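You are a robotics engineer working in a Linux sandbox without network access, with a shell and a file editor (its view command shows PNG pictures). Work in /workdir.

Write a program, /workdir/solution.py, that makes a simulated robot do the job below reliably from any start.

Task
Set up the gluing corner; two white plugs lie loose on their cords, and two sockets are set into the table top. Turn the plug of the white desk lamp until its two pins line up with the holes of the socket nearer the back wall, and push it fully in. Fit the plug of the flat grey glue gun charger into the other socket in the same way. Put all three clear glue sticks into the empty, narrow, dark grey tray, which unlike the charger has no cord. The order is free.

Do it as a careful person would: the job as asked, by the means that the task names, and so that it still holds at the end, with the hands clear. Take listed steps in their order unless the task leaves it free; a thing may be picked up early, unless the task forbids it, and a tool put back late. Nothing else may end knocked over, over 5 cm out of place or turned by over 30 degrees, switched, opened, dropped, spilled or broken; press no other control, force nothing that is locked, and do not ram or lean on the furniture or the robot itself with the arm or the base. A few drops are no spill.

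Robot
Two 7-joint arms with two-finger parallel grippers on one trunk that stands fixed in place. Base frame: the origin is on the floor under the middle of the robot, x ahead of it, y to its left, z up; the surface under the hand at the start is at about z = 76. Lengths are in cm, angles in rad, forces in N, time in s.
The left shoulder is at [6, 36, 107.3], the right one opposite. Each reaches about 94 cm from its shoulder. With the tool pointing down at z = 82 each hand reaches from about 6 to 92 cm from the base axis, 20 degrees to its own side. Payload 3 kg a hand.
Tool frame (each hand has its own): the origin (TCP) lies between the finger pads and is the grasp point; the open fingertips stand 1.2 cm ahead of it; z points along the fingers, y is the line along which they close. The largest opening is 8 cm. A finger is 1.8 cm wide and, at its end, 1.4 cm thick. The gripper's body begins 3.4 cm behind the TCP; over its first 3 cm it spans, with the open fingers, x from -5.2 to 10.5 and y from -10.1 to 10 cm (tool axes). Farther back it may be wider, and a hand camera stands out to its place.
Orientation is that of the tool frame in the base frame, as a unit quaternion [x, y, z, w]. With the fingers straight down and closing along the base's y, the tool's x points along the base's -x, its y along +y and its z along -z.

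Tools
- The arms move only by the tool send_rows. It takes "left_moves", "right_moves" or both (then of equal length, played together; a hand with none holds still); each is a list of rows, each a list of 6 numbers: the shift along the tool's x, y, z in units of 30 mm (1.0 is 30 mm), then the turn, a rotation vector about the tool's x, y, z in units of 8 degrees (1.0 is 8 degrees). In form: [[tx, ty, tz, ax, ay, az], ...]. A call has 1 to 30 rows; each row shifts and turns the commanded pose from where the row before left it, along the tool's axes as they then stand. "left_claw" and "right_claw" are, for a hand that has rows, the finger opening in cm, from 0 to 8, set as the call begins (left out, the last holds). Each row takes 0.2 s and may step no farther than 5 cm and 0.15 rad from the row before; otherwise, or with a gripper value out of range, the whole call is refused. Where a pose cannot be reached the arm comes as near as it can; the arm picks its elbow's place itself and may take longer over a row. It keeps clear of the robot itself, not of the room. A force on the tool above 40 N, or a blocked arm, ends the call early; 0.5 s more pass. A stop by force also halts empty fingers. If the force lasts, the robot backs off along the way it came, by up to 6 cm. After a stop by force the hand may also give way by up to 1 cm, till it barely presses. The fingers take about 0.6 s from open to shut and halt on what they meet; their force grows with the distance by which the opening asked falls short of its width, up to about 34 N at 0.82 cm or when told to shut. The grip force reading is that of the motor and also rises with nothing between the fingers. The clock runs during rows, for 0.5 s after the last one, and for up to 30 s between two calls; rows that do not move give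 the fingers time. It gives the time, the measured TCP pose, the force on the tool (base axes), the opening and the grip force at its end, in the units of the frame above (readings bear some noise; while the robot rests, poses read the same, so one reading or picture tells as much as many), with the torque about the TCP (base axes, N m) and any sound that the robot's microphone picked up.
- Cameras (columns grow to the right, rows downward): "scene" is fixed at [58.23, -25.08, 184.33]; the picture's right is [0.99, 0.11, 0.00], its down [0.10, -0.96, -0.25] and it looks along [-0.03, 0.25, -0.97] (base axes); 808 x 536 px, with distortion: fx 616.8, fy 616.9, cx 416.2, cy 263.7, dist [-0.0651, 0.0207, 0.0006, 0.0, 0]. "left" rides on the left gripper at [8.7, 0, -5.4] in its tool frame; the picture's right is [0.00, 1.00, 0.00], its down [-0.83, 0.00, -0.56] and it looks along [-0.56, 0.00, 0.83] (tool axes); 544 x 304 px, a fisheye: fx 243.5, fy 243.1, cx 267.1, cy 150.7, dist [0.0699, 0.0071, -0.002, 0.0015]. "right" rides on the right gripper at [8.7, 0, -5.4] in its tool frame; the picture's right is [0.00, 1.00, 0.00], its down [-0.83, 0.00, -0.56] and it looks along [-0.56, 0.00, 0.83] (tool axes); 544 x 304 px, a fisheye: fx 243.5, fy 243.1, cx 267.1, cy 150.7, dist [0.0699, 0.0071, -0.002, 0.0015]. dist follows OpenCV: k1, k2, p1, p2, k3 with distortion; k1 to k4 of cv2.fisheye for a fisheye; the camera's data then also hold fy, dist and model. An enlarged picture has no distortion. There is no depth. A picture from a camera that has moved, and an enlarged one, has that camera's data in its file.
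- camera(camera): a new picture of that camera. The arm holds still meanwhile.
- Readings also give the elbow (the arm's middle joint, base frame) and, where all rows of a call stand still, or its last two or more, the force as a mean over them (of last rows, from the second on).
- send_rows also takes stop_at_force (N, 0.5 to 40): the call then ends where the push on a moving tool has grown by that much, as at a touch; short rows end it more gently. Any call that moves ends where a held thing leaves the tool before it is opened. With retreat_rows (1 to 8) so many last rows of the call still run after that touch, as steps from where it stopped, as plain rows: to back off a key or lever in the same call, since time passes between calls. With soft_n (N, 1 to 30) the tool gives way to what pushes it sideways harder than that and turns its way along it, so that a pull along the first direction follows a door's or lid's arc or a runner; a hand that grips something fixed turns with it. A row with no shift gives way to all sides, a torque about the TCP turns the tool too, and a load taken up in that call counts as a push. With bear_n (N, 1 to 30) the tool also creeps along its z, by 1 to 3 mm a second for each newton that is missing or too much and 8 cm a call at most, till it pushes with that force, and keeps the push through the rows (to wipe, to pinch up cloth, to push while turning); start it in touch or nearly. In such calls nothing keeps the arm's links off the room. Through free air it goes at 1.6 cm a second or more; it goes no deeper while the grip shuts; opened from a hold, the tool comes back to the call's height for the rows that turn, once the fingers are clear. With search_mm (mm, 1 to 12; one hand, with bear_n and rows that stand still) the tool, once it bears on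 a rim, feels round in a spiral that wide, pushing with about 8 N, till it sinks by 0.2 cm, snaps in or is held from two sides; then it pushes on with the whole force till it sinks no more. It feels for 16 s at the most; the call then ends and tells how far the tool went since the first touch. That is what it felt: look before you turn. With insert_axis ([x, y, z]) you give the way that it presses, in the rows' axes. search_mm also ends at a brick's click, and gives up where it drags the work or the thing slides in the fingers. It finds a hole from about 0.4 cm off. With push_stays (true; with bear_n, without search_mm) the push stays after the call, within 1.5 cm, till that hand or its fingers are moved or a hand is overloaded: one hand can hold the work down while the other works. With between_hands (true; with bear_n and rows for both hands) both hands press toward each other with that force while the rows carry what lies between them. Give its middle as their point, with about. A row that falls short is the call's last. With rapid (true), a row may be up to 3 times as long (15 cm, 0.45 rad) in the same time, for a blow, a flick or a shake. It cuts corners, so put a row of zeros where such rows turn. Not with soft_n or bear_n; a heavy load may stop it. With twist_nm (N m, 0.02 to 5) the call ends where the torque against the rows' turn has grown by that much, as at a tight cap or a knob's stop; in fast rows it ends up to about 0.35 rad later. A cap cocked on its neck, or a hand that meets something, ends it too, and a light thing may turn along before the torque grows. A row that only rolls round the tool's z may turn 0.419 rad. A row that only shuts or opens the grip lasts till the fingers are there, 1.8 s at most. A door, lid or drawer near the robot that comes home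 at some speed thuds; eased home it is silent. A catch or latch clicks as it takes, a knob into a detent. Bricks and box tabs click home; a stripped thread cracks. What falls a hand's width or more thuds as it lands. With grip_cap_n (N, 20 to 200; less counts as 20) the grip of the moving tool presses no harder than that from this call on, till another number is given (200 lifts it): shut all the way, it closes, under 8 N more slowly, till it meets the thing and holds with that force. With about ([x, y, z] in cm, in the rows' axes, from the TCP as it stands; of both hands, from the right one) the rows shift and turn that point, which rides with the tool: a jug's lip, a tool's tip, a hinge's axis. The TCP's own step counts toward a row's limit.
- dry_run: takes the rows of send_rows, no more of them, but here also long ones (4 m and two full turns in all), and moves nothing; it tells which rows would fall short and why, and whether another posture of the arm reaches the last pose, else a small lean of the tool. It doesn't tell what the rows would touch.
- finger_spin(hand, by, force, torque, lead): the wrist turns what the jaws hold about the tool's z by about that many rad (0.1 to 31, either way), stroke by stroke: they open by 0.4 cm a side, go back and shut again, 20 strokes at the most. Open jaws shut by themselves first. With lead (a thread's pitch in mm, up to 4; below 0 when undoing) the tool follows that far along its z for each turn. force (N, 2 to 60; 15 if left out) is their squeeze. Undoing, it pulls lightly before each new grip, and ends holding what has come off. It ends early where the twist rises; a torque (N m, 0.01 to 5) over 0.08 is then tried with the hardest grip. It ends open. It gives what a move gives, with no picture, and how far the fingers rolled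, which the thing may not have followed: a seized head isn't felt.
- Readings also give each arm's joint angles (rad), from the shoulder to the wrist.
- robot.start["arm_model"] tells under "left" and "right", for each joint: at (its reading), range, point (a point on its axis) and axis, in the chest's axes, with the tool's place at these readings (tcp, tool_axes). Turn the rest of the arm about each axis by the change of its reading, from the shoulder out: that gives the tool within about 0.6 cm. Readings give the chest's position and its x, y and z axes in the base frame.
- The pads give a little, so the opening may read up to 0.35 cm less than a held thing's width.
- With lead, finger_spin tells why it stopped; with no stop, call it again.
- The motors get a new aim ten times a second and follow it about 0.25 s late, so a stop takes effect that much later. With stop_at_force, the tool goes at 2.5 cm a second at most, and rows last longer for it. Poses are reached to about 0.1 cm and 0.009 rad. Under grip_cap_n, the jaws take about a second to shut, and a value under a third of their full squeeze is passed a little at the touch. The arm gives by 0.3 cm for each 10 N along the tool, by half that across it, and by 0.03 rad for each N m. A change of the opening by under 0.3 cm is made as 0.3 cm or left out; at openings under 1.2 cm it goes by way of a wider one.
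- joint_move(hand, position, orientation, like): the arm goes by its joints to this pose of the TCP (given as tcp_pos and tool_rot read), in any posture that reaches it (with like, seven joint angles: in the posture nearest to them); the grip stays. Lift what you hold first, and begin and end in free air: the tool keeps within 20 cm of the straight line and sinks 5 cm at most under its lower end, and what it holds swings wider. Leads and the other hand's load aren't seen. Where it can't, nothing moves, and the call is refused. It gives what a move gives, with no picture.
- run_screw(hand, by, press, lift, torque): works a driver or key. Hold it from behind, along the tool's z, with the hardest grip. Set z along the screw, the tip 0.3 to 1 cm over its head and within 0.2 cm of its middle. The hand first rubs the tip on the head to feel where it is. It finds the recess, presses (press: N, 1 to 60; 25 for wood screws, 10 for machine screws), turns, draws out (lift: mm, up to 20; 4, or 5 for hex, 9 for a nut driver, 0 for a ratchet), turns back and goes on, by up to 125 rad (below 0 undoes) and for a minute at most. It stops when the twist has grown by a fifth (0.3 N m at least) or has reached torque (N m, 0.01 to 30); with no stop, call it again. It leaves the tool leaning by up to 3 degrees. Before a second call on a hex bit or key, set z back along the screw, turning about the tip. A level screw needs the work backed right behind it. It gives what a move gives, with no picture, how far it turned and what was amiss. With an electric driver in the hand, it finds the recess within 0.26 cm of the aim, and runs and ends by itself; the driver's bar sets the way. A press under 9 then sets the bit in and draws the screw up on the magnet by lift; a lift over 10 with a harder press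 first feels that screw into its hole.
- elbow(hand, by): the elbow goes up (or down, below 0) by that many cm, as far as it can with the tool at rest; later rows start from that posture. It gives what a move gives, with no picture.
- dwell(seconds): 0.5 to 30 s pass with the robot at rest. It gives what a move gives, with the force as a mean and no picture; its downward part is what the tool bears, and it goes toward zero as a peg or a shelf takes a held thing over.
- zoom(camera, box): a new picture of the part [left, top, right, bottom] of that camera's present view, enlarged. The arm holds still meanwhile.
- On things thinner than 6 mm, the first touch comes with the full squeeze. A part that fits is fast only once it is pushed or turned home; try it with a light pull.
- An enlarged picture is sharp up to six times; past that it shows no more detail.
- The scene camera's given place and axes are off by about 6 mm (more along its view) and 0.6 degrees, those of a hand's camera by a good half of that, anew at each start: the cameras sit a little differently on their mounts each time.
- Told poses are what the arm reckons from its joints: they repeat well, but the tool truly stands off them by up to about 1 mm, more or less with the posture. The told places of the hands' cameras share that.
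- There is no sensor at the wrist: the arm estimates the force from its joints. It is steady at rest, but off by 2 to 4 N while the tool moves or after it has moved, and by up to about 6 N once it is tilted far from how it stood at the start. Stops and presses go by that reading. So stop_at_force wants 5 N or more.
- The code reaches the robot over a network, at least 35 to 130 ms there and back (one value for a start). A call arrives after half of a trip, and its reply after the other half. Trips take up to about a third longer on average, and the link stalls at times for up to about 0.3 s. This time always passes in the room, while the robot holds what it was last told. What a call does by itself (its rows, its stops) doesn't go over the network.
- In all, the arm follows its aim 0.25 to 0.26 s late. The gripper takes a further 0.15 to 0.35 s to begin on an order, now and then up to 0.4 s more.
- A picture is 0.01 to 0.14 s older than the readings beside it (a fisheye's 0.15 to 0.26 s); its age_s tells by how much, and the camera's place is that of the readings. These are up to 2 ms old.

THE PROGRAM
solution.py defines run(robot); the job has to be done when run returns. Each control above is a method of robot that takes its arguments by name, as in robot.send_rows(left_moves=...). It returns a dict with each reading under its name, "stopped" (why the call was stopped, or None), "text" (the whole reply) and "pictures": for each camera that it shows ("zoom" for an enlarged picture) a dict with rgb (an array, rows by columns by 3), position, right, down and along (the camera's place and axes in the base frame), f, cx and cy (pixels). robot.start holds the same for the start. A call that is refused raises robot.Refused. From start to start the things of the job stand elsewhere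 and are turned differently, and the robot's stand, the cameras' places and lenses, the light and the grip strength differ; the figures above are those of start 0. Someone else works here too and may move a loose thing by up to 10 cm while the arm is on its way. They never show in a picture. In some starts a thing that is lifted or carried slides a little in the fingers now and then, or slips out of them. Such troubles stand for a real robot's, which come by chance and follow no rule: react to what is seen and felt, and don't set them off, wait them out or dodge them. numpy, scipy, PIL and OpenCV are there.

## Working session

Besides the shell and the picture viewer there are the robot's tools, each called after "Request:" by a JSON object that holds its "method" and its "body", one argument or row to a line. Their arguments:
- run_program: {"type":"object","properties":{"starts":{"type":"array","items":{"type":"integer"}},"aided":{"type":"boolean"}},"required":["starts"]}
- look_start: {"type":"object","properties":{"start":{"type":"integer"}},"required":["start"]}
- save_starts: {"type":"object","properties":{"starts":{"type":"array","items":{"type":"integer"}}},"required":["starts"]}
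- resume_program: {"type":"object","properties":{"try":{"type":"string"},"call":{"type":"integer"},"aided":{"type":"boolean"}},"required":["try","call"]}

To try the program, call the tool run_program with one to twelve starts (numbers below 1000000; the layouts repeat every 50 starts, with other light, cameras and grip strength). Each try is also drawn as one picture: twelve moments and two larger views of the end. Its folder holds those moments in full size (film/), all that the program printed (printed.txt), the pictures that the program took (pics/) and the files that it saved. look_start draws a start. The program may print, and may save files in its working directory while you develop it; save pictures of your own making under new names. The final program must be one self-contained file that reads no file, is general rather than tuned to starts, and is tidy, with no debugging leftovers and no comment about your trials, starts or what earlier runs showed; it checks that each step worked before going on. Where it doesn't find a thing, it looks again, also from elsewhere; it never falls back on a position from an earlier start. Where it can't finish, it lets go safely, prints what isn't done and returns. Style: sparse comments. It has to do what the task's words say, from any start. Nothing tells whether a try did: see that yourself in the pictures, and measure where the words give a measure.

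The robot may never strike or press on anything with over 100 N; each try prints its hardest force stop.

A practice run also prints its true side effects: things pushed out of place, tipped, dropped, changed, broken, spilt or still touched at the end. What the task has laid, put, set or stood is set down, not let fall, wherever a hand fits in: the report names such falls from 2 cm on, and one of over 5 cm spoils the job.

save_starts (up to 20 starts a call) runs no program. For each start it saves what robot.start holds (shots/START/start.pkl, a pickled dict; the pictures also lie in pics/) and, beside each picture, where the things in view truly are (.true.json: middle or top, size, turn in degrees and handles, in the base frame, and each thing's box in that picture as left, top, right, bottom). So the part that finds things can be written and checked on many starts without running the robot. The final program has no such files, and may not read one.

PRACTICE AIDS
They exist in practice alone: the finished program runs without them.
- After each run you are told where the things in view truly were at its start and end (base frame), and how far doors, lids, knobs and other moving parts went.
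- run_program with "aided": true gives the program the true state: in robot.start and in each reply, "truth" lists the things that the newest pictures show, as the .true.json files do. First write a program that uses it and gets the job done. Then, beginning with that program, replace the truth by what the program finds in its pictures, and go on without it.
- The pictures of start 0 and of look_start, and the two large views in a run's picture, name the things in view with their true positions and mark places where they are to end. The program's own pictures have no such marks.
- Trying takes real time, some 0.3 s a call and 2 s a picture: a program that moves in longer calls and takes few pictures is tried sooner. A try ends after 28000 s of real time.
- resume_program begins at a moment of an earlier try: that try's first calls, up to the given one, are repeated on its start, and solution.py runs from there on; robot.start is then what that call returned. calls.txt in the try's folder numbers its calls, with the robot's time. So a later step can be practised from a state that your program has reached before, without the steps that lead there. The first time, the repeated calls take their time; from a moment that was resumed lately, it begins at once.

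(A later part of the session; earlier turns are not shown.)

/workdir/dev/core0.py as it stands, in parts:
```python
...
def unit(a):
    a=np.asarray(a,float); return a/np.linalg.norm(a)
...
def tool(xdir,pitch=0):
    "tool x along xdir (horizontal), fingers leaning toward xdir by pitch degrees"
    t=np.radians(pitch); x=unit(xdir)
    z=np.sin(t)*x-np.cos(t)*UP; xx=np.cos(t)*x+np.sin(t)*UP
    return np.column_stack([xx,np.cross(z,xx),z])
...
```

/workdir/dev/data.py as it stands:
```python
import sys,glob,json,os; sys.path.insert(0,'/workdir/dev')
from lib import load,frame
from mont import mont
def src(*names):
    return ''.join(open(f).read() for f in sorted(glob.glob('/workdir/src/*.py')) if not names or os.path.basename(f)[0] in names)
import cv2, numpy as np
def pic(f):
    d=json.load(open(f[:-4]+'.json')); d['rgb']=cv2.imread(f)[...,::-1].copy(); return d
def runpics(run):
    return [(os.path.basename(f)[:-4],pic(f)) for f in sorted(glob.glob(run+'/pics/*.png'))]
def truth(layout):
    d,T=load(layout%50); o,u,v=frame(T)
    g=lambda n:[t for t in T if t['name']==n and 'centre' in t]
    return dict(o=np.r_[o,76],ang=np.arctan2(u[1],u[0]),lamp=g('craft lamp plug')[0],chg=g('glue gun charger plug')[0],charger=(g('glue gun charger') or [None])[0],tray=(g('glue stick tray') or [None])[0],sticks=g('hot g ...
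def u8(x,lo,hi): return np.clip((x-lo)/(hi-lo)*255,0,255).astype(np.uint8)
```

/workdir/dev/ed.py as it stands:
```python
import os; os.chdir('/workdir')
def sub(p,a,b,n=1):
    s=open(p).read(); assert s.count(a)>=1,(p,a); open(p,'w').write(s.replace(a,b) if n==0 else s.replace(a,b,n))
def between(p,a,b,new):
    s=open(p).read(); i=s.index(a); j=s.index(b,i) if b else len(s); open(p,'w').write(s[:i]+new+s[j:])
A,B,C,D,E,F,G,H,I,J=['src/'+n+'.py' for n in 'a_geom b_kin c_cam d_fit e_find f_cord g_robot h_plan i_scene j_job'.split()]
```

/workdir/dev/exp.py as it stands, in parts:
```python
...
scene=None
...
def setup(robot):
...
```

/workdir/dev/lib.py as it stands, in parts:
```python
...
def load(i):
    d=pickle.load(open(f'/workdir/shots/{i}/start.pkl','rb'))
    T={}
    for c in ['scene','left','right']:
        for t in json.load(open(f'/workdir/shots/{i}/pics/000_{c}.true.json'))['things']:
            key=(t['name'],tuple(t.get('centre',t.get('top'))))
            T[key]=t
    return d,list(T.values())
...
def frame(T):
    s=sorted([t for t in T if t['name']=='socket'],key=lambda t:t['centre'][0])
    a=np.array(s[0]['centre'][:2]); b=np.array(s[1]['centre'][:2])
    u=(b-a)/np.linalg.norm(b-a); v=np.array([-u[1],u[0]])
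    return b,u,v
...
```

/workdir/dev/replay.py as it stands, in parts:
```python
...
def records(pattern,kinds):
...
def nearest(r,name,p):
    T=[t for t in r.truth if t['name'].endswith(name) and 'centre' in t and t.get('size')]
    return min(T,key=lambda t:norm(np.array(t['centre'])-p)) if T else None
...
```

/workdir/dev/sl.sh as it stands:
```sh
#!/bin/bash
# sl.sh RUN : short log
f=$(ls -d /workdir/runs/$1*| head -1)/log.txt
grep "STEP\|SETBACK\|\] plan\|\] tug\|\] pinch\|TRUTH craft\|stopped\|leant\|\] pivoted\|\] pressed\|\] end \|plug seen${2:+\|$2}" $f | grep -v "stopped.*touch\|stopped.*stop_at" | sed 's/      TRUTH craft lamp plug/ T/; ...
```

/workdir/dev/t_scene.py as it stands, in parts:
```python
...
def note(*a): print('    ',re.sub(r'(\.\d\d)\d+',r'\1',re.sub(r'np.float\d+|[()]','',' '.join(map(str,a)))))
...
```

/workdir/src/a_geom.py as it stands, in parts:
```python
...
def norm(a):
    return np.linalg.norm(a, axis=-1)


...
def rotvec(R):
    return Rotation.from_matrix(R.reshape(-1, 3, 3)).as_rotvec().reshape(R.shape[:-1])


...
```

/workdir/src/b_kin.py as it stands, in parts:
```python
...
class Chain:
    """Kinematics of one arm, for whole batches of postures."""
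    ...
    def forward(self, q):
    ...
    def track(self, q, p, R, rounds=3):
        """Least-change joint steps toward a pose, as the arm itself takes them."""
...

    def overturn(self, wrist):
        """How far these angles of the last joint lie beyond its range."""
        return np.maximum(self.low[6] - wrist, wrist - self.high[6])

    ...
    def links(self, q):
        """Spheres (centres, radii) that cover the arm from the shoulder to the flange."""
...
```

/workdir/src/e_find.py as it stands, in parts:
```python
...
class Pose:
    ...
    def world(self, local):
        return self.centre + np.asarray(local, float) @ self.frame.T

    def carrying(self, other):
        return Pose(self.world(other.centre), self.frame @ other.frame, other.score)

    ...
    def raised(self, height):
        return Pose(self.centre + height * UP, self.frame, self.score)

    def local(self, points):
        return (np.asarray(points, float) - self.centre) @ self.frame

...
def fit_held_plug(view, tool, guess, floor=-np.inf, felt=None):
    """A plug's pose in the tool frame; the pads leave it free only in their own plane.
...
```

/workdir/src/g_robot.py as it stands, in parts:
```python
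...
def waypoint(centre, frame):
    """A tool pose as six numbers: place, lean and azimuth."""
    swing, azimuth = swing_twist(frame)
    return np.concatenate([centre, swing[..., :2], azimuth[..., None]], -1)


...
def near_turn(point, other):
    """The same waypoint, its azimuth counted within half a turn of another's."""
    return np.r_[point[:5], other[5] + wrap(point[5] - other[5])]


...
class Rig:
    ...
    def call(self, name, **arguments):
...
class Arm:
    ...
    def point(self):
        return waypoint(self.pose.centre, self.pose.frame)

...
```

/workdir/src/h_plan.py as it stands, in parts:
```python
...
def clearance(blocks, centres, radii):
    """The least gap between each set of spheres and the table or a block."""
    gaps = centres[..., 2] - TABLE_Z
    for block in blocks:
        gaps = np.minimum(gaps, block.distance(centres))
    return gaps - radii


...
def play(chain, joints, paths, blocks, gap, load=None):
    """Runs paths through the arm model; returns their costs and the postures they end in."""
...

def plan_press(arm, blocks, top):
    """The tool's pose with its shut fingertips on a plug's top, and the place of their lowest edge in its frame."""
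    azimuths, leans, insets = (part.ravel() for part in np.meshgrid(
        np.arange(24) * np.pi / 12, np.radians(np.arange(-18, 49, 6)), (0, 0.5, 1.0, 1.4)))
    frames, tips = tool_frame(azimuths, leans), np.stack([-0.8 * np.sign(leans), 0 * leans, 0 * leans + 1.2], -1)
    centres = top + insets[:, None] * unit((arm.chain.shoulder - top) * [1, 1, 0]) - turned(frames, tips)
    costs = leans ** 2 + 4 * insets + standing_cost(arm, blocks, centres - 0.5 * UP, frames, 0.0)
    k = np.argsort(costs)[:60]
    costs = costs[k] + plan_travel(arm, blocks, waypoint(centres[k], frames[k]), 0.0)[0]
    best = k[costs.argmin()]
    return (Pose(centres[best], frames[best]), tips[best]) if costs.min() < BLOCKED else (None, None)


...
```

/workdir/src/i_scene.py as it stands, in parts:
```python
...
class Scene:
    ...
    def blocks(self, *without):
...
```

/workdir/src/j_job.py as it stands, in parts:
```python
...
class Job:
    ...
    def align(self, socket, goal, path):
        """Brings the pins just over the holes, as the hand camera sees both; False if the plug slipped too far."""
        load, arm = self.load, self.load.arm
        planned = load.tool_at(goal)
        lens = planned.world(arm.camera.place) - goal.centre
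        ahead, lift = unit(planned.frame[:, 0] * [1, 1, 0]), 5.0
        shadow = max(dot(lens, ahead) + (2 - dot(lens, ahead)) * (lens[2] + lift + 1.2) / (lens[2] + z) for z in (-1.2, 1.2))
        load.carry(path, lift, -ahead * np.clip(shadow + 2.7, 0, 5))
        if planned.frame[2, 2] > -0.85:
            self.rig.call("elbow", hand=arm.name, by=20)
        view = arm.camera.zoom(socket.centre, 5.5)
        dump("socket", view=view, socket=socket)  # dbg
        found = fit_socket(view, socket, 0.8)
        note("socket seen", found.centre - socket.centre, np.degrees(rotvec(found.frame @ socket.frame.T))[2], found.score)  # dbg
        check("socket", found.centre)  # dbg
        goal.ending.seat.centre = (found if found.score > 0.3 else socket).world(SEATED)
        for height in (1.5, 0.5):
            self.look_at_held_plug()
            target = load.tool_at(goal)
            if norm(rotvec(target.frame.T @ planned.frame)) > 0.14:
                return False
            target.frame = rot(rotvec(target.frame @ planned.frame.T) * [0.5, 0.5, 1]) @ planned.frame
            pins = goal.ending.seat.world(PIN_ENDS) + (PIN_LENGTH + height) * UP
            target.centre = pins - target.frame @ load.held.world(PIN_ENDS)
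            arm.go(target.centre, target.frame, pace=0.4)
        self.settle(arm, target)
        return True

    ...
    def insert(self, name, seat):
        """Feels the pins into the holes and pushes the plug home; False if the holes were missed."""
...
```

```bash
cd /workdir && cut -c1-230 runs/056_start609/log.txt | head -30; ls runs/056_start609/pics | grep png; sed -n '/^\[8[0-9] /,/^\[99 /p' runs/055_start649/log.txt | grep -v TRUTH | cut -c1-130 | tail -22
```

```text
[0 0s] joints [0.10 1.05 -0.27 1.28 -1.24 0.33 -1.30] elbow [37.41 -34.89 116.01] tcp [88.01 -42.86 81.97] [[0.49 -0.62 0.61] [-0.40 -0.78 -0.48] [0.78 -0.01 -0.63]]
[0 0s] [-63.87 -40.00 35.11] 6.50 (65.90 28.90 48.40)
[0 0s] [-59.00 -35.16 39.03] 6.50 (61.00 28.30 43.50)
[0 0s] [-54.12 -30.33 42.94] 6.50 (56.10 28.90 38.70)
[0 0s] [-42.96 -29.12 40.31] 6.20 (45.30 22.70 27.80)
[0 0s] [-45.89 -25.23 39.17] 6.20 (48.20 22.40 30.70)
[0 0s] [-48.82 -21.35 38.02] 6.20 (51.10 22.40 33.60)
[0 0s] [-37.92 -18.72 40.88] 5.80 (40.60 23.10 23.10)
[0 0s] [-34.51 -17.12 37.59] 5.80 (37.20 19.80 19.80)
[0 0s] [-31.10 -15.51 34.31] 5.80 (33.80 16.50 16.60)
[0 0s] [-33.88 -16.65 26.31] 3.60 (38.80 10.70 21.40)
[0 0s] [-30.47 -15.05 23.02] 3.40 (35.60 7.60 18.40)
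[0 0s] [-27.06 -13.45 19.73] 3.80 (31.80 4.00 15.10)
[0 0s] [-23.65 -11.85 16.44] 4.40 (27.70 0.80 11.90)
[0 0s] [-16.10 -8.46 19.84] 5.00 (19.60 4.90 7.70)
[0 0s] [-18.51 -9.51 16.83] 5.00 (22.00 1.90 8.40)
[0 0s] [-20.62 -10.43 14.19] 5.00 (24.10 -0.40 9.40)
[0 0s] [-11.64 0.13 13.27] 4.70 (15.40 10.00 14.60)
[0 0s] [-14.36 0.08 15.47] 4.70 (18.20 10.30 15.10)
[0 0s] [-17.63 0.03 18.10] 4.70 (21.40 11.10 16.20)
[0 0s] [-20.59 -0.01 20.49] 4.70 (24.40 12.10 17.50)
[2 0s] travel left [65.20 -1.73 98.90] 0.55
[3 171s]    text: the right forearm leant on something, up to 12 N
102_scene.png
103_left.png
104_right.png
105_scene.png
106_zoom.png
108_left.png
[81 158s] pivoted [-11.53 1.46 2.02] [-0.27 0.06 0.05] lean [28.74 33.68] rel [0.71 -47.75 -0.75]
[83 160s] gap 3.60
[84 160s] held [0.67 0.02 1.15] was [0.79 -0.02 1.22] [-0.05 1.26 -0.67] 0.52
[84 160s] carry cost 6.90 4.33 turn -0.84
[84 160s] seat tilt 5.16 via [nan nan] [0.00 0.00]
[86 164s]    text: right hand out of reach, approached as far as the arm can: row 1
[87 164s] socket seen [-0.16 0.06 0.00] 0.12 0.50
[87 164s] gap 3.60
[88 164s] held [0.61 0.01 1.12] was [0.67 0.02 1.15] [0.54 -4.54 1.34] 0.48
[89 167s] gap 3.60
[90 167s] held [0.64 -0.00 1.16] was [0.61 0.01 1.12] [-0.63 1.82 -0.20] 0.48
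[95 173s]    stopped: stopped in row 7 (right hand): the arm was blocked; the commanded pose is now the measured one
[95 173s]    text: the right forearm leant on something, up to 25 N
[95 173s] touch 0.64 [-0.52 -1.56 2.46]
[96 175s]    stopped: stopped in row 4 (right hand): the arm was blocked; the commanded pose is now the measured one
[96 175s]    text: the right forearm leant on something, up to 27 N
[96 175s] push 79.51 [-2.32 5.50 -1.17] False
[96 175s] gap 3.60
[97 175s] held [0.67 0.04 1.16] was [0.64 -0.00 1.16] [0.27 -0.65 -0.24] 0.57
[97 175s] end 0.64 [-2.32 5.50 -1.17] False
[97 175s] let go 3.60
[99 179s] press lean -48.00
```

```bash
cd /workdir && python3 - <<'E'
import sys; sys.path.insert(0,'dev'); from ed import *
sub(B,'''    def overturn(self, wrist):''','''    def elbow_raised(self, q):
        p, R, _, _ = self.forward(np.tile(q, (3, 1)))
        for _ in range(40):
            trials, _ = self.track(q + np.outer([-0.15, 0, 0.15], np.eye(7)[2]), p, R)
            q = trials[self.forward(trials)[2][:, 3, 2].argmax()]
        return q

    def overturn(self, wrist):''')
E
cat > dev/e11.py <<'E'
def run(robot):
    J=setup(robot); a=J.rig.arms[0]; B=J.scene.blocks("lamp plug")
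    def rep(tag,q):
        c,r=a.chain.links(q[None]); 
        end=a.point.copy(); end[:3]=[88.01,-42.86,78.6]
        note(tag,q,"elbow",a.chain.forward(q[None])[2][0,3],"clear",clearance(B,c,r).min(),"play",play(a.chain,q[None],np.array([[a.point,a.point,end]]),B,a.gap))
    rep("now",a.joints); rep("raised",a.chain.elbow_raised(a.joints))
    J.rig.call("elbow",hand="right",by=20); rep("real",a.joints)
    J.rig.call("elbow",hand="right",by=-1); rep("real -1",a.joints)
    J.rig.call("elbow",hand="right",by=-2); rep("real -3",a.joints)
E
python3 dev/exp.py dev/e11.py 055_start609 1
```

```text
(no output)
```

Request:
{"method": "resume_program", "body": {
  "try": "055_start609",
  "call": 75,
  "aided": true
}}

```text
start 609: the program ran to its end; ended at 165 s after 7 calls; force stops 0; side effects: task lamp plug is still touched; picture: runs/057_start609/film.png
truly, at the start (base frame, cm): glue gun charger plug middle [50.3, -7.0, 78.1], turned -146.0 degrees; socket middle [73.8, -31.9, 75.8], turned -129.0 degrees; craft lamp plug middle [96.1, -38.8, 78.1], turned 124.0 degrees; socket middle [88.9, -44.1, 75.8], turned -129.0 degrees; hot glue stick middle [69.6, 40.6, 76.3], turned -97.0 degrees; glue stick tray top [65.6, 5.7, 76.2], turned -51.0 degrees; hot glue stick middle [41.8, 6.8, 76.3], turned -132.0 degrees; hot glue stick middle [62.0, 23.3, 76.3], turned -5.0 degrees; glue stick tray middle [65.6, 5.7, 76.9], turned -51.0 degrees; glue gun charger middle [54.0, -21.0, 77.0], turned 107.0 degrees; glue gun charger cord middle [48.9, -7.4, 76.9]; polishing cloth middle [49.2, -58.5, 88.3], its own corners [[47.5, -40.3, 88.3], [31.5, -59.5, 88.3], [50.7, -75.9, 88.3], [66.7, -56.7, 88.4]], 100% lying open; spray paint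 button middle [73.3, -61.1, 104.4], slid to -0.0 (shut 0.0, open 0.2); silver spray paint middle [73.3, -61.1, 95.8], turned -129.0 degrees; silicone glue mat middle [87.8, 11.5, 76.1], turned -126.0 degrees; glue gun trigger middle [86.2, 42.5, 83.6], slid to -0.0 (shut 0.0, open 0.8)
truly, at the end (base frame, cm): glue gun charger plug middle [50.3, -7.0, 78.1], turned -146.0 degrees; socket middle [73.8, -31.9, 75.8], turned -129.0 degrees; craft lamp plug middle [85.2, -40.6, 82.3], turned 52.0 degrees; socket middle [88.9, -44.1, 75.8], turned -129.0 degrees; hot glue stick middle [64.8, 4.8, 76.6], turned -51.0 degrees; glue stick tray top [65.6, 5.6, 76.2], turned -51.0 degrees; hot glue stick middle [63.9, 4.4, 76.6], turned -51.0 degrees; hot glue stick middle [65.8, 6.1, 76.6], turned -52.0 degrees; craft lamp cord middle [92.6, -36.5, 81.0]; craft lamp middle [102.3, -22.8, 95.9], turned -129.0 degrees; lamp key middle [98.6, -19.8, 78.0], slid to -0.0 (shut 0.0, open 0.2); silver spray paint middle [73.3, -61.1, 95.8], turned -129.0 degrees; spray paint button middle [73.3, -61.1, 104.4], slid to -0.0 (shut 0.0, open 0.2); glue gun charger middle [54.0, -21.0, 77.0], turned 107.0 degrees; polishing cloth middle [49.2, -58.5, 88.3], its own corners [[47.5, -40.3, 88.3], [31.5, -59.5, 88.3], [50.7, -75.9, 88.3], [66.7, -56.7, 88.4]], 100% lying open; spray bottle middle [63.8, -71.3, 101.5], turned -129.0 degrees
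truly, parts that move: spray paint button slides from 0 (shut) to 2 (open) mm: -0 at the start, -0 to -0 on the way, -0 at the end; glue gun trigger slides from 0 (shut) to 8 (open) mm: -0 at the start, -0 to -0 on the way, -0 at the end; lamp key slides from 0 (shut) to 2 (open) mm: -0 at the start, -0 to -0 on the way, -0 at the end; spray bottle trigger turns from 0 (shut) to 20 (open) degrees: -0 at the start, -0 to -0 on the way, -0 at the end; top craft chest drawer slides from 0 (shut) to 343 (open) mm: 0 at the start, 0 to 0 on the way, 0 at the end; second left findings cabinet drawer slides from 0 (shut) to 125 (open) mm: 0 at the start, 0 to 0 on the way, 0 at the end; glue gun switch slides from 0 (shut) to 7 (open) mm: 0 at the start, 0 to 0 on the way, 0 at the end
```

```bash
cd /workdir && cut -c1-230 runs/057_start609/log.txt | head -30
```

```text
[0 0s] now [0.67 1.15 -0.85 1.63 -0.05 0.05 -1.98] elbow [34.22 -21.58 115.20] clear 3.55 play ([0.30] [[0.49 1.33 -0.79 1.33 -0.04 0.10 -1.98]])
[0 0s] raised [0.55 1.05 -0.76 1.59 -0.63 0.10 -1.55] elbow [34.89 -24.86 117.70] clear 1.24 play ([0.88] [[0.37 1.24 -0.66 1.29 -0.58 0.15 -1.61]])
[1 162s]    text: right hand out of reach, approached as far as the arm can: row 1
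[1 162s] real [0.21 0.90 -0.31 1.50 -1.31 0.34 -1.19] elbow [35.55 -32.43 120.74] clear 1.33 play ([77.44] [[0.10 1.13 -0.26 1.21 -1.22 0.34 -1.31]])
[2 163s] real -1 [0.31 0.93 -0.46 1.51 -1.17 0.26 -1.24] elbow [35.46 -30.33 120.20] clear 1.24 play ([72.54] [[0.17 1.15 -0.38 1.23 -1.08 0.28 -1.36]])
[3 165s] real -3 [0.49 1.02 -0.69 1.56 -0.81 0.14 -1.43] elbow [35.13 -26.42 118.54] clear 0.91 play ([1.93] [[0.31 1.21 -0.59 1.27 -0.75 0.18 -1.51]])
```

```bash
cd /workdir && python3 - <<'E'
import sys; sys.path.insert(0,'dev'); from ed import *
between(B,'    def elbow_raised(self, q):','    def overturn(self, wrist):','''    def elbow_raised(self, q):
        for _ in range(40):
            p, R, points, axes = self.forward(q[None])
            idle = np.linalg.svd(np.concatenate([np.cross(axes, p - points), axes], 2)[0].T)[2][-1]
            trials, _ = self.track(q + np.outer([-0.1, 0, 0.1], idle), p, R)
            q = trials[self.forward(trials)[2][:, 3, 2].argmax()]
        return q

''')
sub(J,'''        if planned.frame[2, 2] > -0.85:
            self.rig.call("elbow", hand=arm.name, by=20)
''','''        if planned.frame[2, 2] > -0.85 and room_for_elbow(arm, load.blocks, planned):
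            self.rig.call("elbow", hand=arm.name, by=20)
''')
sub(H,'''def plan_press(arm, blocks, top):''','''def room_for_elbow(arm, blocks, target):
    """Whether the arm gets to a nearby pose about as freely with its elbow raised."""
    path = [arm.point, arm.point, near_turn(waypoint(target.centre, target.frame), arm.point)]
    postures = np.array([arm.joints, arm.chain.elbow_raised(arm.joints)])
    (kept, raised), _ = play(arm.chain, postures, np.array([path, path]), blocks, arm.gap)
    note("elbow", postures, kept, raised)  # dbg
    return raised < kept + 0.7


def plan_press(arm, blocks, top):''')
E
grep -n "def between" -A8 dev/ed.py; grep -n "def overturn" -B3 src/b_kin.py; cat dev/rp.py; cd dev; python3 - <<'E'
from replay import *
from data import *
st=truth(0)['start']; c=Chain(st['arm_model']['right'],np.array(st['chest position']))
q=np.array([0.67,1.15,-0.85,1.63,-0.05,0.05,-1.98]); print(c.elbow_raised(q).round(2))
E
```

```text
4:def between(p,a,b,new):
5-    s=open(p).read(); i=s.index(a); j=s.index(b,i) if b else len(s); open(p,'w').write(s[:i]+new+s[j:])
6-A,B,C,D,E,F,G,H,I,J=['src/'+n+'.py' for n in 'a_geom b_kin c_cam d_fit e_find f_cord g_robot h_plan i_scene j_job'.split()]
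55-            q = trials[self.forward(trials)[2][:, 3, 2].argmax()]
56-        return q
57-
58:    def overturn(self, wrist):
# helpers to re-plan from a recorded survey
from t_end import *
def job(run,k):
    r=list(records('*'+run,['survey']))[k]; J=Job(FR(truth(r.start)['start'])); J.scene=r.scene
    return J,r.scene,r
def say(pl,S):
    return 'NONE' if not pl else '%.1f p%d o%.1f t%d e%.0f%s'%(pl.cost,np.degrees(np.arcsin(pl.grasp.frame[2,0])),norm(pl.grasp.centre[:2]),np.degrees(pl.goal.turn),pl.goal.ending.cost if pl.goal.ending else -1,(' PIVOT' if pl.goal.facing.any() else '')+(' VIA' if not np.isnan(pl.goal.via[0]) else '')+(' FETCH %s'%S.table.local(pl.goal.centre)[:2].round() if not pl.goal.ending else '')+(' skew %d'%np.degrees(pl.skew) if pl.skew else ''))
[ 0.    0.87 -0.03  1.49 -1.51  0.47 -1.15]
```

```bash
cd /workdir && bash dev/sl.sh 054_start637 "touch\|search\|held\|socket seen" | sed -n '/STEP lamp/,/STEP charger/p' | grep -v "row " | head -60
```

```text
[74] STEP lamp
[74] plan 1.23 grasp [0.00 0.00 0.70] -20.00 skew 0.00 goal [0.00 0.00 1.20] turn -23.11
[76] plug seen [0.05 0.12 0.05] 0.43 12.84
[76]  T err [0.16 0.11 0.08] z 78.10 yaw err 0.22 tilt 12.84 true 11
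[76] plan 1.10 grasp [0.00 0.00 0.70] -20.00 skew 0.00 goal [0.00 0.00 1.20] turn -22.00
[80] held [0.36 0.02 0.74] was [0.28 0.06 0.71] [0.16 1.43 -0.20] 0.45
[80]  T err [0.06 -0.04 0.00] z 78.10 yaw err -0.14 tilt 11.26 true 11
[82] held [0.39 0.00 0.74] was [0.36 0.02 0.74] [0.03 -0.07 0.14] 0.48
[82]  T err [-0.02 -0.00 -0.05] z 80.60 yaw err -0.28 tilt 11.33 true 11
[84] socket seen [-0.08 -0.01 0.00] -0.90 0.55
[85] held [0.33 0.05 1.09] was [0.39 0.00 0.74] [-0.63 10.28 -0.00] 0.36
[85]  T err [0.02 0.03 -0.32] z 82.20 yaw err 0.44 tilt 10.70 true 1
[87] held [0.45 0.00 0.74] was [0.33 0.05 1.09] [0.27 -10.48 0.07] 0.38
[87]  T err [-0.02 0.02 -0.05] z 85.20 yaw err 0.14 tilt 0.44 true 1
[89] socket seen [-0.11 0.01 0.00] -1.27 0.56
[90] held [0.42 -0.01 1.04] was [0.45 0.00 0.74] [0.40 10.45 0.65] 0.39
[90]  T err [-0.10 0.05 -0.36] z 82.30 yaw err -0.95 tilt 10.27 true 1
[92] held [0.42 0.02 0.72] was [0.42 -0.01 1.04] [-0.13 -10.59 -0.48] 0.39
[92]  T err [-0.04 0.05 -0.06] z 85.20 yaw err -0.52 tilt 0.52 true 1
[94] socket seen [-0.15 0.06 0.00] -1.35 0.56
[95] held [0.56 0.00 0.90] was [0.42 0.02 0.72] [0.64 11.57 0.92] 0.37
[95]  T err [-0.23 0.14 -0.24] z 82.20 yaw err -1.45 tilt 11.65 true 1
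[97] held [0.44 -0.02 0.75] was [0.56 0.00 0.90] [-0.61 -11.00 -0.87] 0.38
[97]  T err [-0.08 0.07 -0.06] z 85.20 yaw err -0.58 tilt 0.50 true 1
[99] socket seen [-0.11 0.02 0.00] -1.23 0.54
[100] held [0.44 0.04 1.03] was [0.44 -0.02 0.75] [0.12 10.35 0.35] 0.42
[100]  T err [-0.08 0.12 -0.36] z 82.30 yaw err -0.27 tilt 10.49 true 0
[102] held [0.45 0.01 0.70] was [0.44 0.04 1.03] [0.08 -10.40 -0.45] 0.40
[102]  T err [-0.03 -0.01 -0.12] z 85.30 yaw err -0.08 tilt 0.15 true 0
[104] socket seen [-0.09 0.00 0.00] -0.43 0.54
[105] held [0.44 0.01 1.02] was [0.45 0.01 0.70] [-0.03 10.48 0.65] 0.43
[105]  T err [-0.11 0.08 -0.38] z 82.30 yaw err -0.48 tilt 10.58 true 0
[107] held [0.41 -0.01 0.70] was [0.44 0.01 1.02] [-0.22 -10.48 -0.36] 0.39
[107]  T err [-0.06 -0.03 -0.08] z 85.20 yaw err -0.25 tilt 0.28 true 0
[109] socket seen [-0.01 0.00 0.00] -1.15 0.50
[110] held [0.46 0.01 1.06] was [0.41 -0.01 0.70] [0.68 10.34 0.26] 0.40
[110]  T err [-0.06 0.02 -0.29] z 82.20 yaw err -0.56 tilt 10.12 true 0
[112] held [0.43 -0.02 0.76] was [0.46 0.01 1.06] [-0.62 -10.69 -0.51] 0.38
[112]  T err [-0.04 0.04 -0.09] z 85.20 yaw err -0.03 tilt 0.62 true 0
[112] SETBACK the pins do not find the holes
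[127]  T err [0.06 -0.04 -0.09] z 78.20 yaw err 1.03 tilt 13.37 true 13
[130] STEP charger
[170] STEP lamp
[170] plan 2.34 grasp [0.00 0.00 0.70] -10.00 skew 0.00 goal [0.00 0.00 1.20] turn -20.00
[172] plug seen [-0.04 0.09 0.01] 0.50 13.88
[172]  T err [0.03 0.05 -0.07] z 78.20 yaw err 0.78 tilt 13.88 true 13
[172] plan 1.99 grasp [0.00 0.00 0.70] -10.00 skew 0.00 goal [0.00 0.00 1.20] turn -19.83
[176] held [0.17 0.01 0.78] was [0.13 -0.02 0.73] [-1.69 2.48 -0.12] 0.45
[176]  T err [-0.02 -0.06 -0.04] z 78.10 yaw err -0.66 tilt 10.51 true 11
[178] held [0.15 0.05 0.77] was [0.17 0.01 0.78] [-0.01 -0.38 -0.04] 0.43
[178]  T err [0.03 -0.01 -0.10] z 80.60 yaw err -0.71 tilt 10.88 true 11
[180] socket seen [-0.00 -0.07 0.00] -0.11 0.67
[181] held [0.22 0.12 0.74] was [0.15 0.05 0.77] [0.63 0.09 -0.20] 0.41
[181]  T err [-0.10 0.01 -0.04] z 82.30 yaw err -0.69 tilt 0.95 true 0
[183] held [0.14 0.03 0.77] was [0.22 0.12 0.74] [-0.64 1.59 -0.19] 0.39
[183]  T err [-0.12 0.04 -0.05] z 80.60 yaw err -0.21 tilt 1.78 true 0
[186] touch 0.12 [1.94 0.00 -0.30]
[187]    text: the right tool went since the first touch: [-0.2, 0.0, -1.2]
[187] search 1.33 [0.38 2.22 4.44]
[195] held [0.17 0.03 0.75] was [0.14 0.03 0.77] [0.99 -1.64 0.35] 0.44
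```

```bash
cd /workdir && grep -n "def fit_held_plug" -A48 src/d_fit.py; cat dev/replay.py; ls dev/t_*.py
```

```text
import sys,time,pickle,types; sys.path.insert(0,'/workdir/dev')
from data import *
exec(src())
def note(*a): pass
check=dump=note_call=note
np.set_printoptions(precision=2,suppress=True,linewidth=170)
def records(pattern,kinds):
    for run in sorted(glob.glob(f'/workdir/runs/{pattern}')):
        if not os.path.exists(run+'/dump.pkl'): continue
        if not os.path.exists(run+'/keys.json'):
            json.dump({int(cv2.imread(f)[::7,::11].astype(int).sum()):f for f in glob.glob(run+'/pics/*.png')},open(run+'/keys.json','w'))
        keys=json.load(open(run+'/keys.json'))
        def make(x):
            t,v=x
            if t=='view':
                o=View.__new__(View); vars(o).update(v); o.cache={}; o.file=keys[str(v['key'])]; o.rgb=cv2.imread(o.file)[...,::-1].copy(); return o
            if t=='pose': return Pose(*v)
            if t=='scene':
                o=Scene(make(v['table'])); vars(o).update({k:make(w) for k,w in v.items()}); return o
            if t=='dict': return {k:make(w) for k,w in v.items()}
            if t=='list': return [make(w) for w in v]
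            return v
        with open(run+'/dump.pkl','rb') as f:
            while True:
                try: kind,n,tr,things=pickle.load(f)
                except EOFError: break
                if kind in kinds:
                    try: r=types.SimpleNamespace(**make(things))
                    except (KeyError,TypeError): break
                    r.kind,r.n,r.truth,r.run=kind,n,tr or [],os.path.basename(run); r.start=int(run.split('start')[-1]); yield r
def nearest(r,name,p):
    T=[t for t in r.truth if t['name'].endswith(name) and 'centre' in t and t.get('size')]
    return min(T,key=lambda t:norm(np.array(t['centre'])-p)) if T else None
def draw_plug(view,pose,img=None,colour=(0,0,255)):
    img=view.rgb[...,::-1].copy() if img is None else img
    pts,w=FINE_PLUG.outline(pose.local(view.position)[None])[:2]
    for p in view.project(pose.world(pts[0][w[0]>0])): cv2.circle(img,(int(round(p[0])),int(round(p[1]))),1,colour,-1)
    return img
def sheet(imgs,cols,size=(400,400),out='/workdir/dev/a.png'):
    imgs=[cv2.resize(i,size,interpolation=cv2.INTER_AREA) for i in imgs]; imgs+=[imgs[0]*0]*(-len(imgs)%cols)
    cv2.imwrite(out,np.vstack([np.hstack(imgs[i:i+cols]) for i in range(0,len(imgs),cols)]))
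def label(img,text,s=0.8): cv2.putText(img,str(text),(5,int(28*s)),0,s,(0,255,255),2); return img
dev/t_arcs.py
dev/t_box.py
dev/t_cal.py
dev/t_cal2.py
dev/t_cal3.py
dev/t_cal4.py
dev/t_cord.py
dev/t_cross.py
dev/t_end.py
dev/t_far.py
dev/t_geo.py
dev/t_h2.py
dev/t_h3.py
dev/t_held.py
dev/t_held2.py
dev/t_home.py
dev/t_kink.py
dev/t_lamp.py
dev/t_lay.py
dev/t_look.py
dev/t_pad.py
dev/t_piv.py
dev/t_plan.py
dev/t_plug.py
dev/t_push.py
dev/t_read.py
dev/t_rod.py
dev/t_scene.py
dev/t_set.py
dev/t_sock.py
dev/t_st.py
dev/t_st2.py
dev/t_st3.py
dev/t_stick.py
dev/t_stplan.py
dev/t_tray.py
dev/t_tray2.py
dev/t_tray3.py
dev/t_tray4.py
dev/t_why.py
dev/t_why2.py
dev/t_why3.py
dev/t_wind.py
```

```bash
cd /workdir && grep -n "def fit_held_plug" -A42 src/e_find.py; cat dev/t_h3.py; grep -n "def climb" -A22 src/*.py | cut -d- -f3-; grep -n "class Solid" -A60 src/d_fit.py | cut -d- -f2- | head -90
```

```text
295:def fit_held_plug(view, tool, guess, floor=-np.inf, felt=None):
296-    """A plug's pose in the tool frame; the pads leave it free only in their own plane.
297-
298-    Seen from above, the outline tells little of its pitch: that comes from the guess, or from
299-    where the pins were felt along the x of a pose."""
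300-    edge_map = EdgeMap(view, tool.world(guess.centre), 4.6, 0.35)
301-    pinched = guess.frame[:, np.abs(guess.frame[1]).argmax()]
302-    flush = rot(np.cross(pinched, [0, np.sign(pinched[1]), 0])) @ guess.frame
303-    from_above = unit(tool.carrying(guess).local(view.position))[2] > 0.8
304-
305-    def pose(x):
306-        return guess.centre * [1, 0, 1] + x[:, :3], rot(x[:, 3:]) @ flush
307-
308-    def score(shape, slack):
309-        def value(x):
310-            centres, frames = pose(x)
311-            doubt = np.log1p((x / [1.5, 0.2, 1.5, 0.06, 0.12 if from_above and not felt else 0.7, 0.06]) ** 2).sum(1)
312-            if felt:
313-                doubt += (felt.local(tool.world(centres + frames @ PIN_ENDS))[:, 0] / 0.25) ** 2
314-            return shape.match(edge_map, tool.world(centres), tool.frame @ frames, slack, floor) - 0.03 * doubt
315-        return value
316-
317-    line = np.arange(-1.5, 1.51, 0.15)
318-    pitches = np.radians(np.arange(-40, 41, 5))
319-    x = np.array(list(itertools.product(line, [0], line, [0], pitches, [0])))
320-    values = score(ROUGH_PLUG, 0.15)(x).reshape(-1, len(pitches))
321-    x = x.reshape(-1, len(pitches), 6)[values.argmax(0), np.arange(len(pitches))]
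322-    x, _ = climb(score(FINE_PLUG, 0.08), x, [0.08, 0.05, 0.08, 0.03, 0.04, 0.03], 9)
323-    x, values = climb(score(FINE_PLUG, 0), x[:6], [0.03, 0.02, 0.03, 0.005, 0.02, 0.005], 12, 60, 0.8)
324-    centres, frames = pose(x)
325-    return Pose(centres[0], frames[0], values[0])
326-
327-
328-def faint_marks(top, free):
329-    """Fine detail of the plain surface, and a mask of where the surface is plain."""
330-    scaled = np.clip((top.grey - np.median(top.grey[free])) * 100 + 170, 0, 255).astype(np.uint8)
331-    coarse = cv2.medianBlur(scaled, 2 * int(1.0 / top.step) + 1)
332-    jump = cv2.morphologyEx(coarse, cv2.MORPH_GRADIENT, np.ones((2 * int(0.2 / top.step) + 1,) * 2))
333-    tint = top.blurred(0.15, top.blue)
334-    plain = free & top.seen & (jump < 11) & (np.abs(scaled - coarse.astype(int)) < 28)
335-    plain &= ndimage.binary_erosion(np.abs(tint - np.percentile(tint[free], 65)) < 0.08, border_value=1,
336-                                    iterations=int(0.2 / top.step) + 1)
337-    parts, _ = ndimage.label(plain)
from replay import *
imgs=[]
for r in records('015_*',['held']):
    if (r.start,r.n) in ((29,77),(5,111)):
        im=r.view.rgb[...,::-1][110:430,110:430].astype(np.float32)
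        g=cv2.GaussianBlur(im.mean(2),(0,0),1.0); gy,gx=np.gradient(np.log(g+6)); m=np.hypot(gx,gy)
        imgs+=[cv2.cvtColor(u8(np.sqrt(m),0.02,0.2),cv2.COLOR_GRAY2BGR)]
        print(r.view.focal,r.view.pixel(r.tool.centre))
sheet(imgs,2,(780,780))
src/d_fit.py:71:def climb(score, starts, spread, rounds=6, tries=40, shrink=0.7):
    """Improves each start by a narrowing random search; returns them, best first, with scores."""
    random = np.random.default_rng(0)
    best = np.array(starts, float, ndmin=2)
    count, size = best.shape
    steps = np.tile(np.diag(np.broadcast_to(spread, size).astype(float)), (count, 1, 1))
    mean, rows, elite = best.copy(), np.arange(count), max(tries // 6, 3)
    for _ in range(rounds):
        trials = mean[:, None] + random.standard_normal((count, tries, steps.shape[1])) @ steps
        trials[:, 0], trials[:, 1] = best, mean
        values = score(trials.reshape(-1, size)).reshape(count, tries)
        order = np.argsort(-values, axis=1)[:, :elite]
        chosen = trials[rows[:, None], order]
        moved = (chosen - mean[:, None]) * 0.5 / np.sqrt(elite)
        steps = np.linalg.qr(np.concatenate([steps * shrink, moved], 1), mode="r")
        best, mean, top = chosen[:, 0], chosen.mean(1), values[rows, order[:, 0]]
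    order = np.argsort(-top)
    return best[order], top[order]


PLUG_HALF = np.array([1.8, 2.0, 1.2])
PLUG_ROUND, PIN_RADIUS = 0.62, 0.21
PIN_LENGTH, PIN_TIPS = 1.9, np.array([[-0.95, 0, -3.1], [0.95, 0, -3.1]])
```

```bash
cd /workdir/dev && cat > t_h4.py <<'E'
# held-plug fit accuracy over recorded runs: error of the pin ends and of the tilt
from replay import *
from multiprocessing import Pool
def one(run):
    out=[]
    for r in records(os.path.basename(run),['held']):
        h=fit_held_plug(r.view,r.tool,r.held,r.floor,r.felt); p=r.tool.carrying(h); t=nearest(r,'plug',p.centre)
        if not t or norm(t['centre']-p.centre)>3: continue
        g=r.tool.carrying(r.held); e=p.world([0,0,-0.95])-t['centre']
        out.append((r.start,r.n,np.degrees(p.tilt)-t['tilt'],np.degrees(g.tilt)-t['tilt'],norm(e[:2]),e[2],h.score,unit(g.local(r.view.position))[2],np.degrees(rotvec(h.frame@r.held.frame.T))[1],bool(r.felt),t['tilt']))
    return out
if __name__=='__main__':
    runs=[r for p in sys.argv[1:] for r in sorted(glob.glob('/workdir/runs/'+p))]
    A=np.array(sum(Pool(2).map(one,runs),[])); np.save('held.npy',A)
    print(len(A),'tilt err pct',np.percentile(abs(A[:,2]),[50,90,95,99]),'xy',np.percentile(A[:,4],[50,90,99]),'z',np.percentile(abs(A[:,5]),[50,90,99]),'n>6',(abs(A[:,2])>6).sum())
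    for a in A[abs(A[:,2])>6]: print('%d/%d err %.0f guess %.0f xy %.2f z %.2f s %.2f above %.2f moved %.0f felt %d true %d'%tuple(a))
E
time OMP_NUM_THREADS=1 python3 t_h4.py '05[345]_*'
```

```text
473 tilt err pct [ 0.94  3.56  5.73 11.09] xy [0.09 0.18 0.31] z [0.06 0.17 0.38] n>6 22
616/180 err 8 guess -2 xy 0.17 z -0.21 s 0.40 above 0.25 moved 10 felt 0 true 2
616/190 err -9 guess -2 xy 0.14 z 0.05 s 0.45 above 0.93 moved 7 felt 1 true 16
616/193 err -8 guess -10 xy 0.18 z 0.10 s 0.43 above 0.86 moved -1 felt 0 true 10
616/207 err -7 guess -9 xy 0.20 z 0.12 s 0.43 above 0.86 moved 2 felt 0 true 9
616/209 err -9 guess -9 xy 0.15 z -0.03 s 0.42 above 0.84 moved 0 felt 0 true 10
616/218 err -9 guess -9 xy 0.11 z -0.47 s 0.40 above 0.84 moved -2 felt 0 true 11
616/584 err 8 guess 2 xy 0.42 z -0.16 s 0.40 above 0.13 moved 12 felt 0 true 2
627/72 err 11 guess -1 xy 0.21 z -0.11 s 0.50 above 0.08 moved 12 felt 0 true 1
634/140 err 7 guess -4 xy 0.24 z -0.16 s 0.43 above 0.27 moved 12 felt 0 true 15
637/85 err 10 guess -1 xy 0.03 z -0.32 s 0.36 above 0.26 moved 10 felt 0 true 1
637/90 err 9 guess -1 xy 0.11 z -0.36 s 0.39 above 0.27 moved 10 felt 0 true 1
637/95 err 11 guess -1 xy 0.27 z -0.24 s 0.37 above 0.27 moved 12 felt 0 true 1
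637/100 err 10 guess 0 xy 0.15 z -0.36 s 0.42 above 0.26 moved 10 felt 0 true 0
637/105 err 11 guess 0 xy 0.14 z -0.38 s 0.43 above 0.26 moved 10 felt 0 true 0
637/110 err 10 guess 0 xy 0.06 z -0.29 s 0.40 above 0.26 moved 10 felt 0 true 0
645/84 err -12 guess -13 xy 0.12 z 0.18 s 0.42 above 0.87 moved -1 felt 0 true 13
645/86 err -13 guess -12 xy 0.18 z 0.21 s 0.44 above 0.88 moved 1 felt 0 true 13
645/93 err -8 guess -11 xy 0.13 z 0.21 s 0.44 above 0.87 moved 3 felt 0 true 12
645/95 err -10 guess -8 xy 0.12 z 0.26 s 0.44 above 0.85 moved -2 felt 0 true 12
645/98 err -12 guess -13 xy 0.18 z 0.24 s 0.41 above 0.86 moved -1 felt 0 true 13
645/100 err -12 guess -12 xy 0.14 z 0.20 s 0.43 above 0.87 moved -0 felt 0 true 13
648/104 err 11 guess 0 xy 0.22 z -0.23 s 0.41 above 0.24 moved 11 felt 0 true 0
real	3m44.203s
user	6m28.936s
sys	0m11.624s
```

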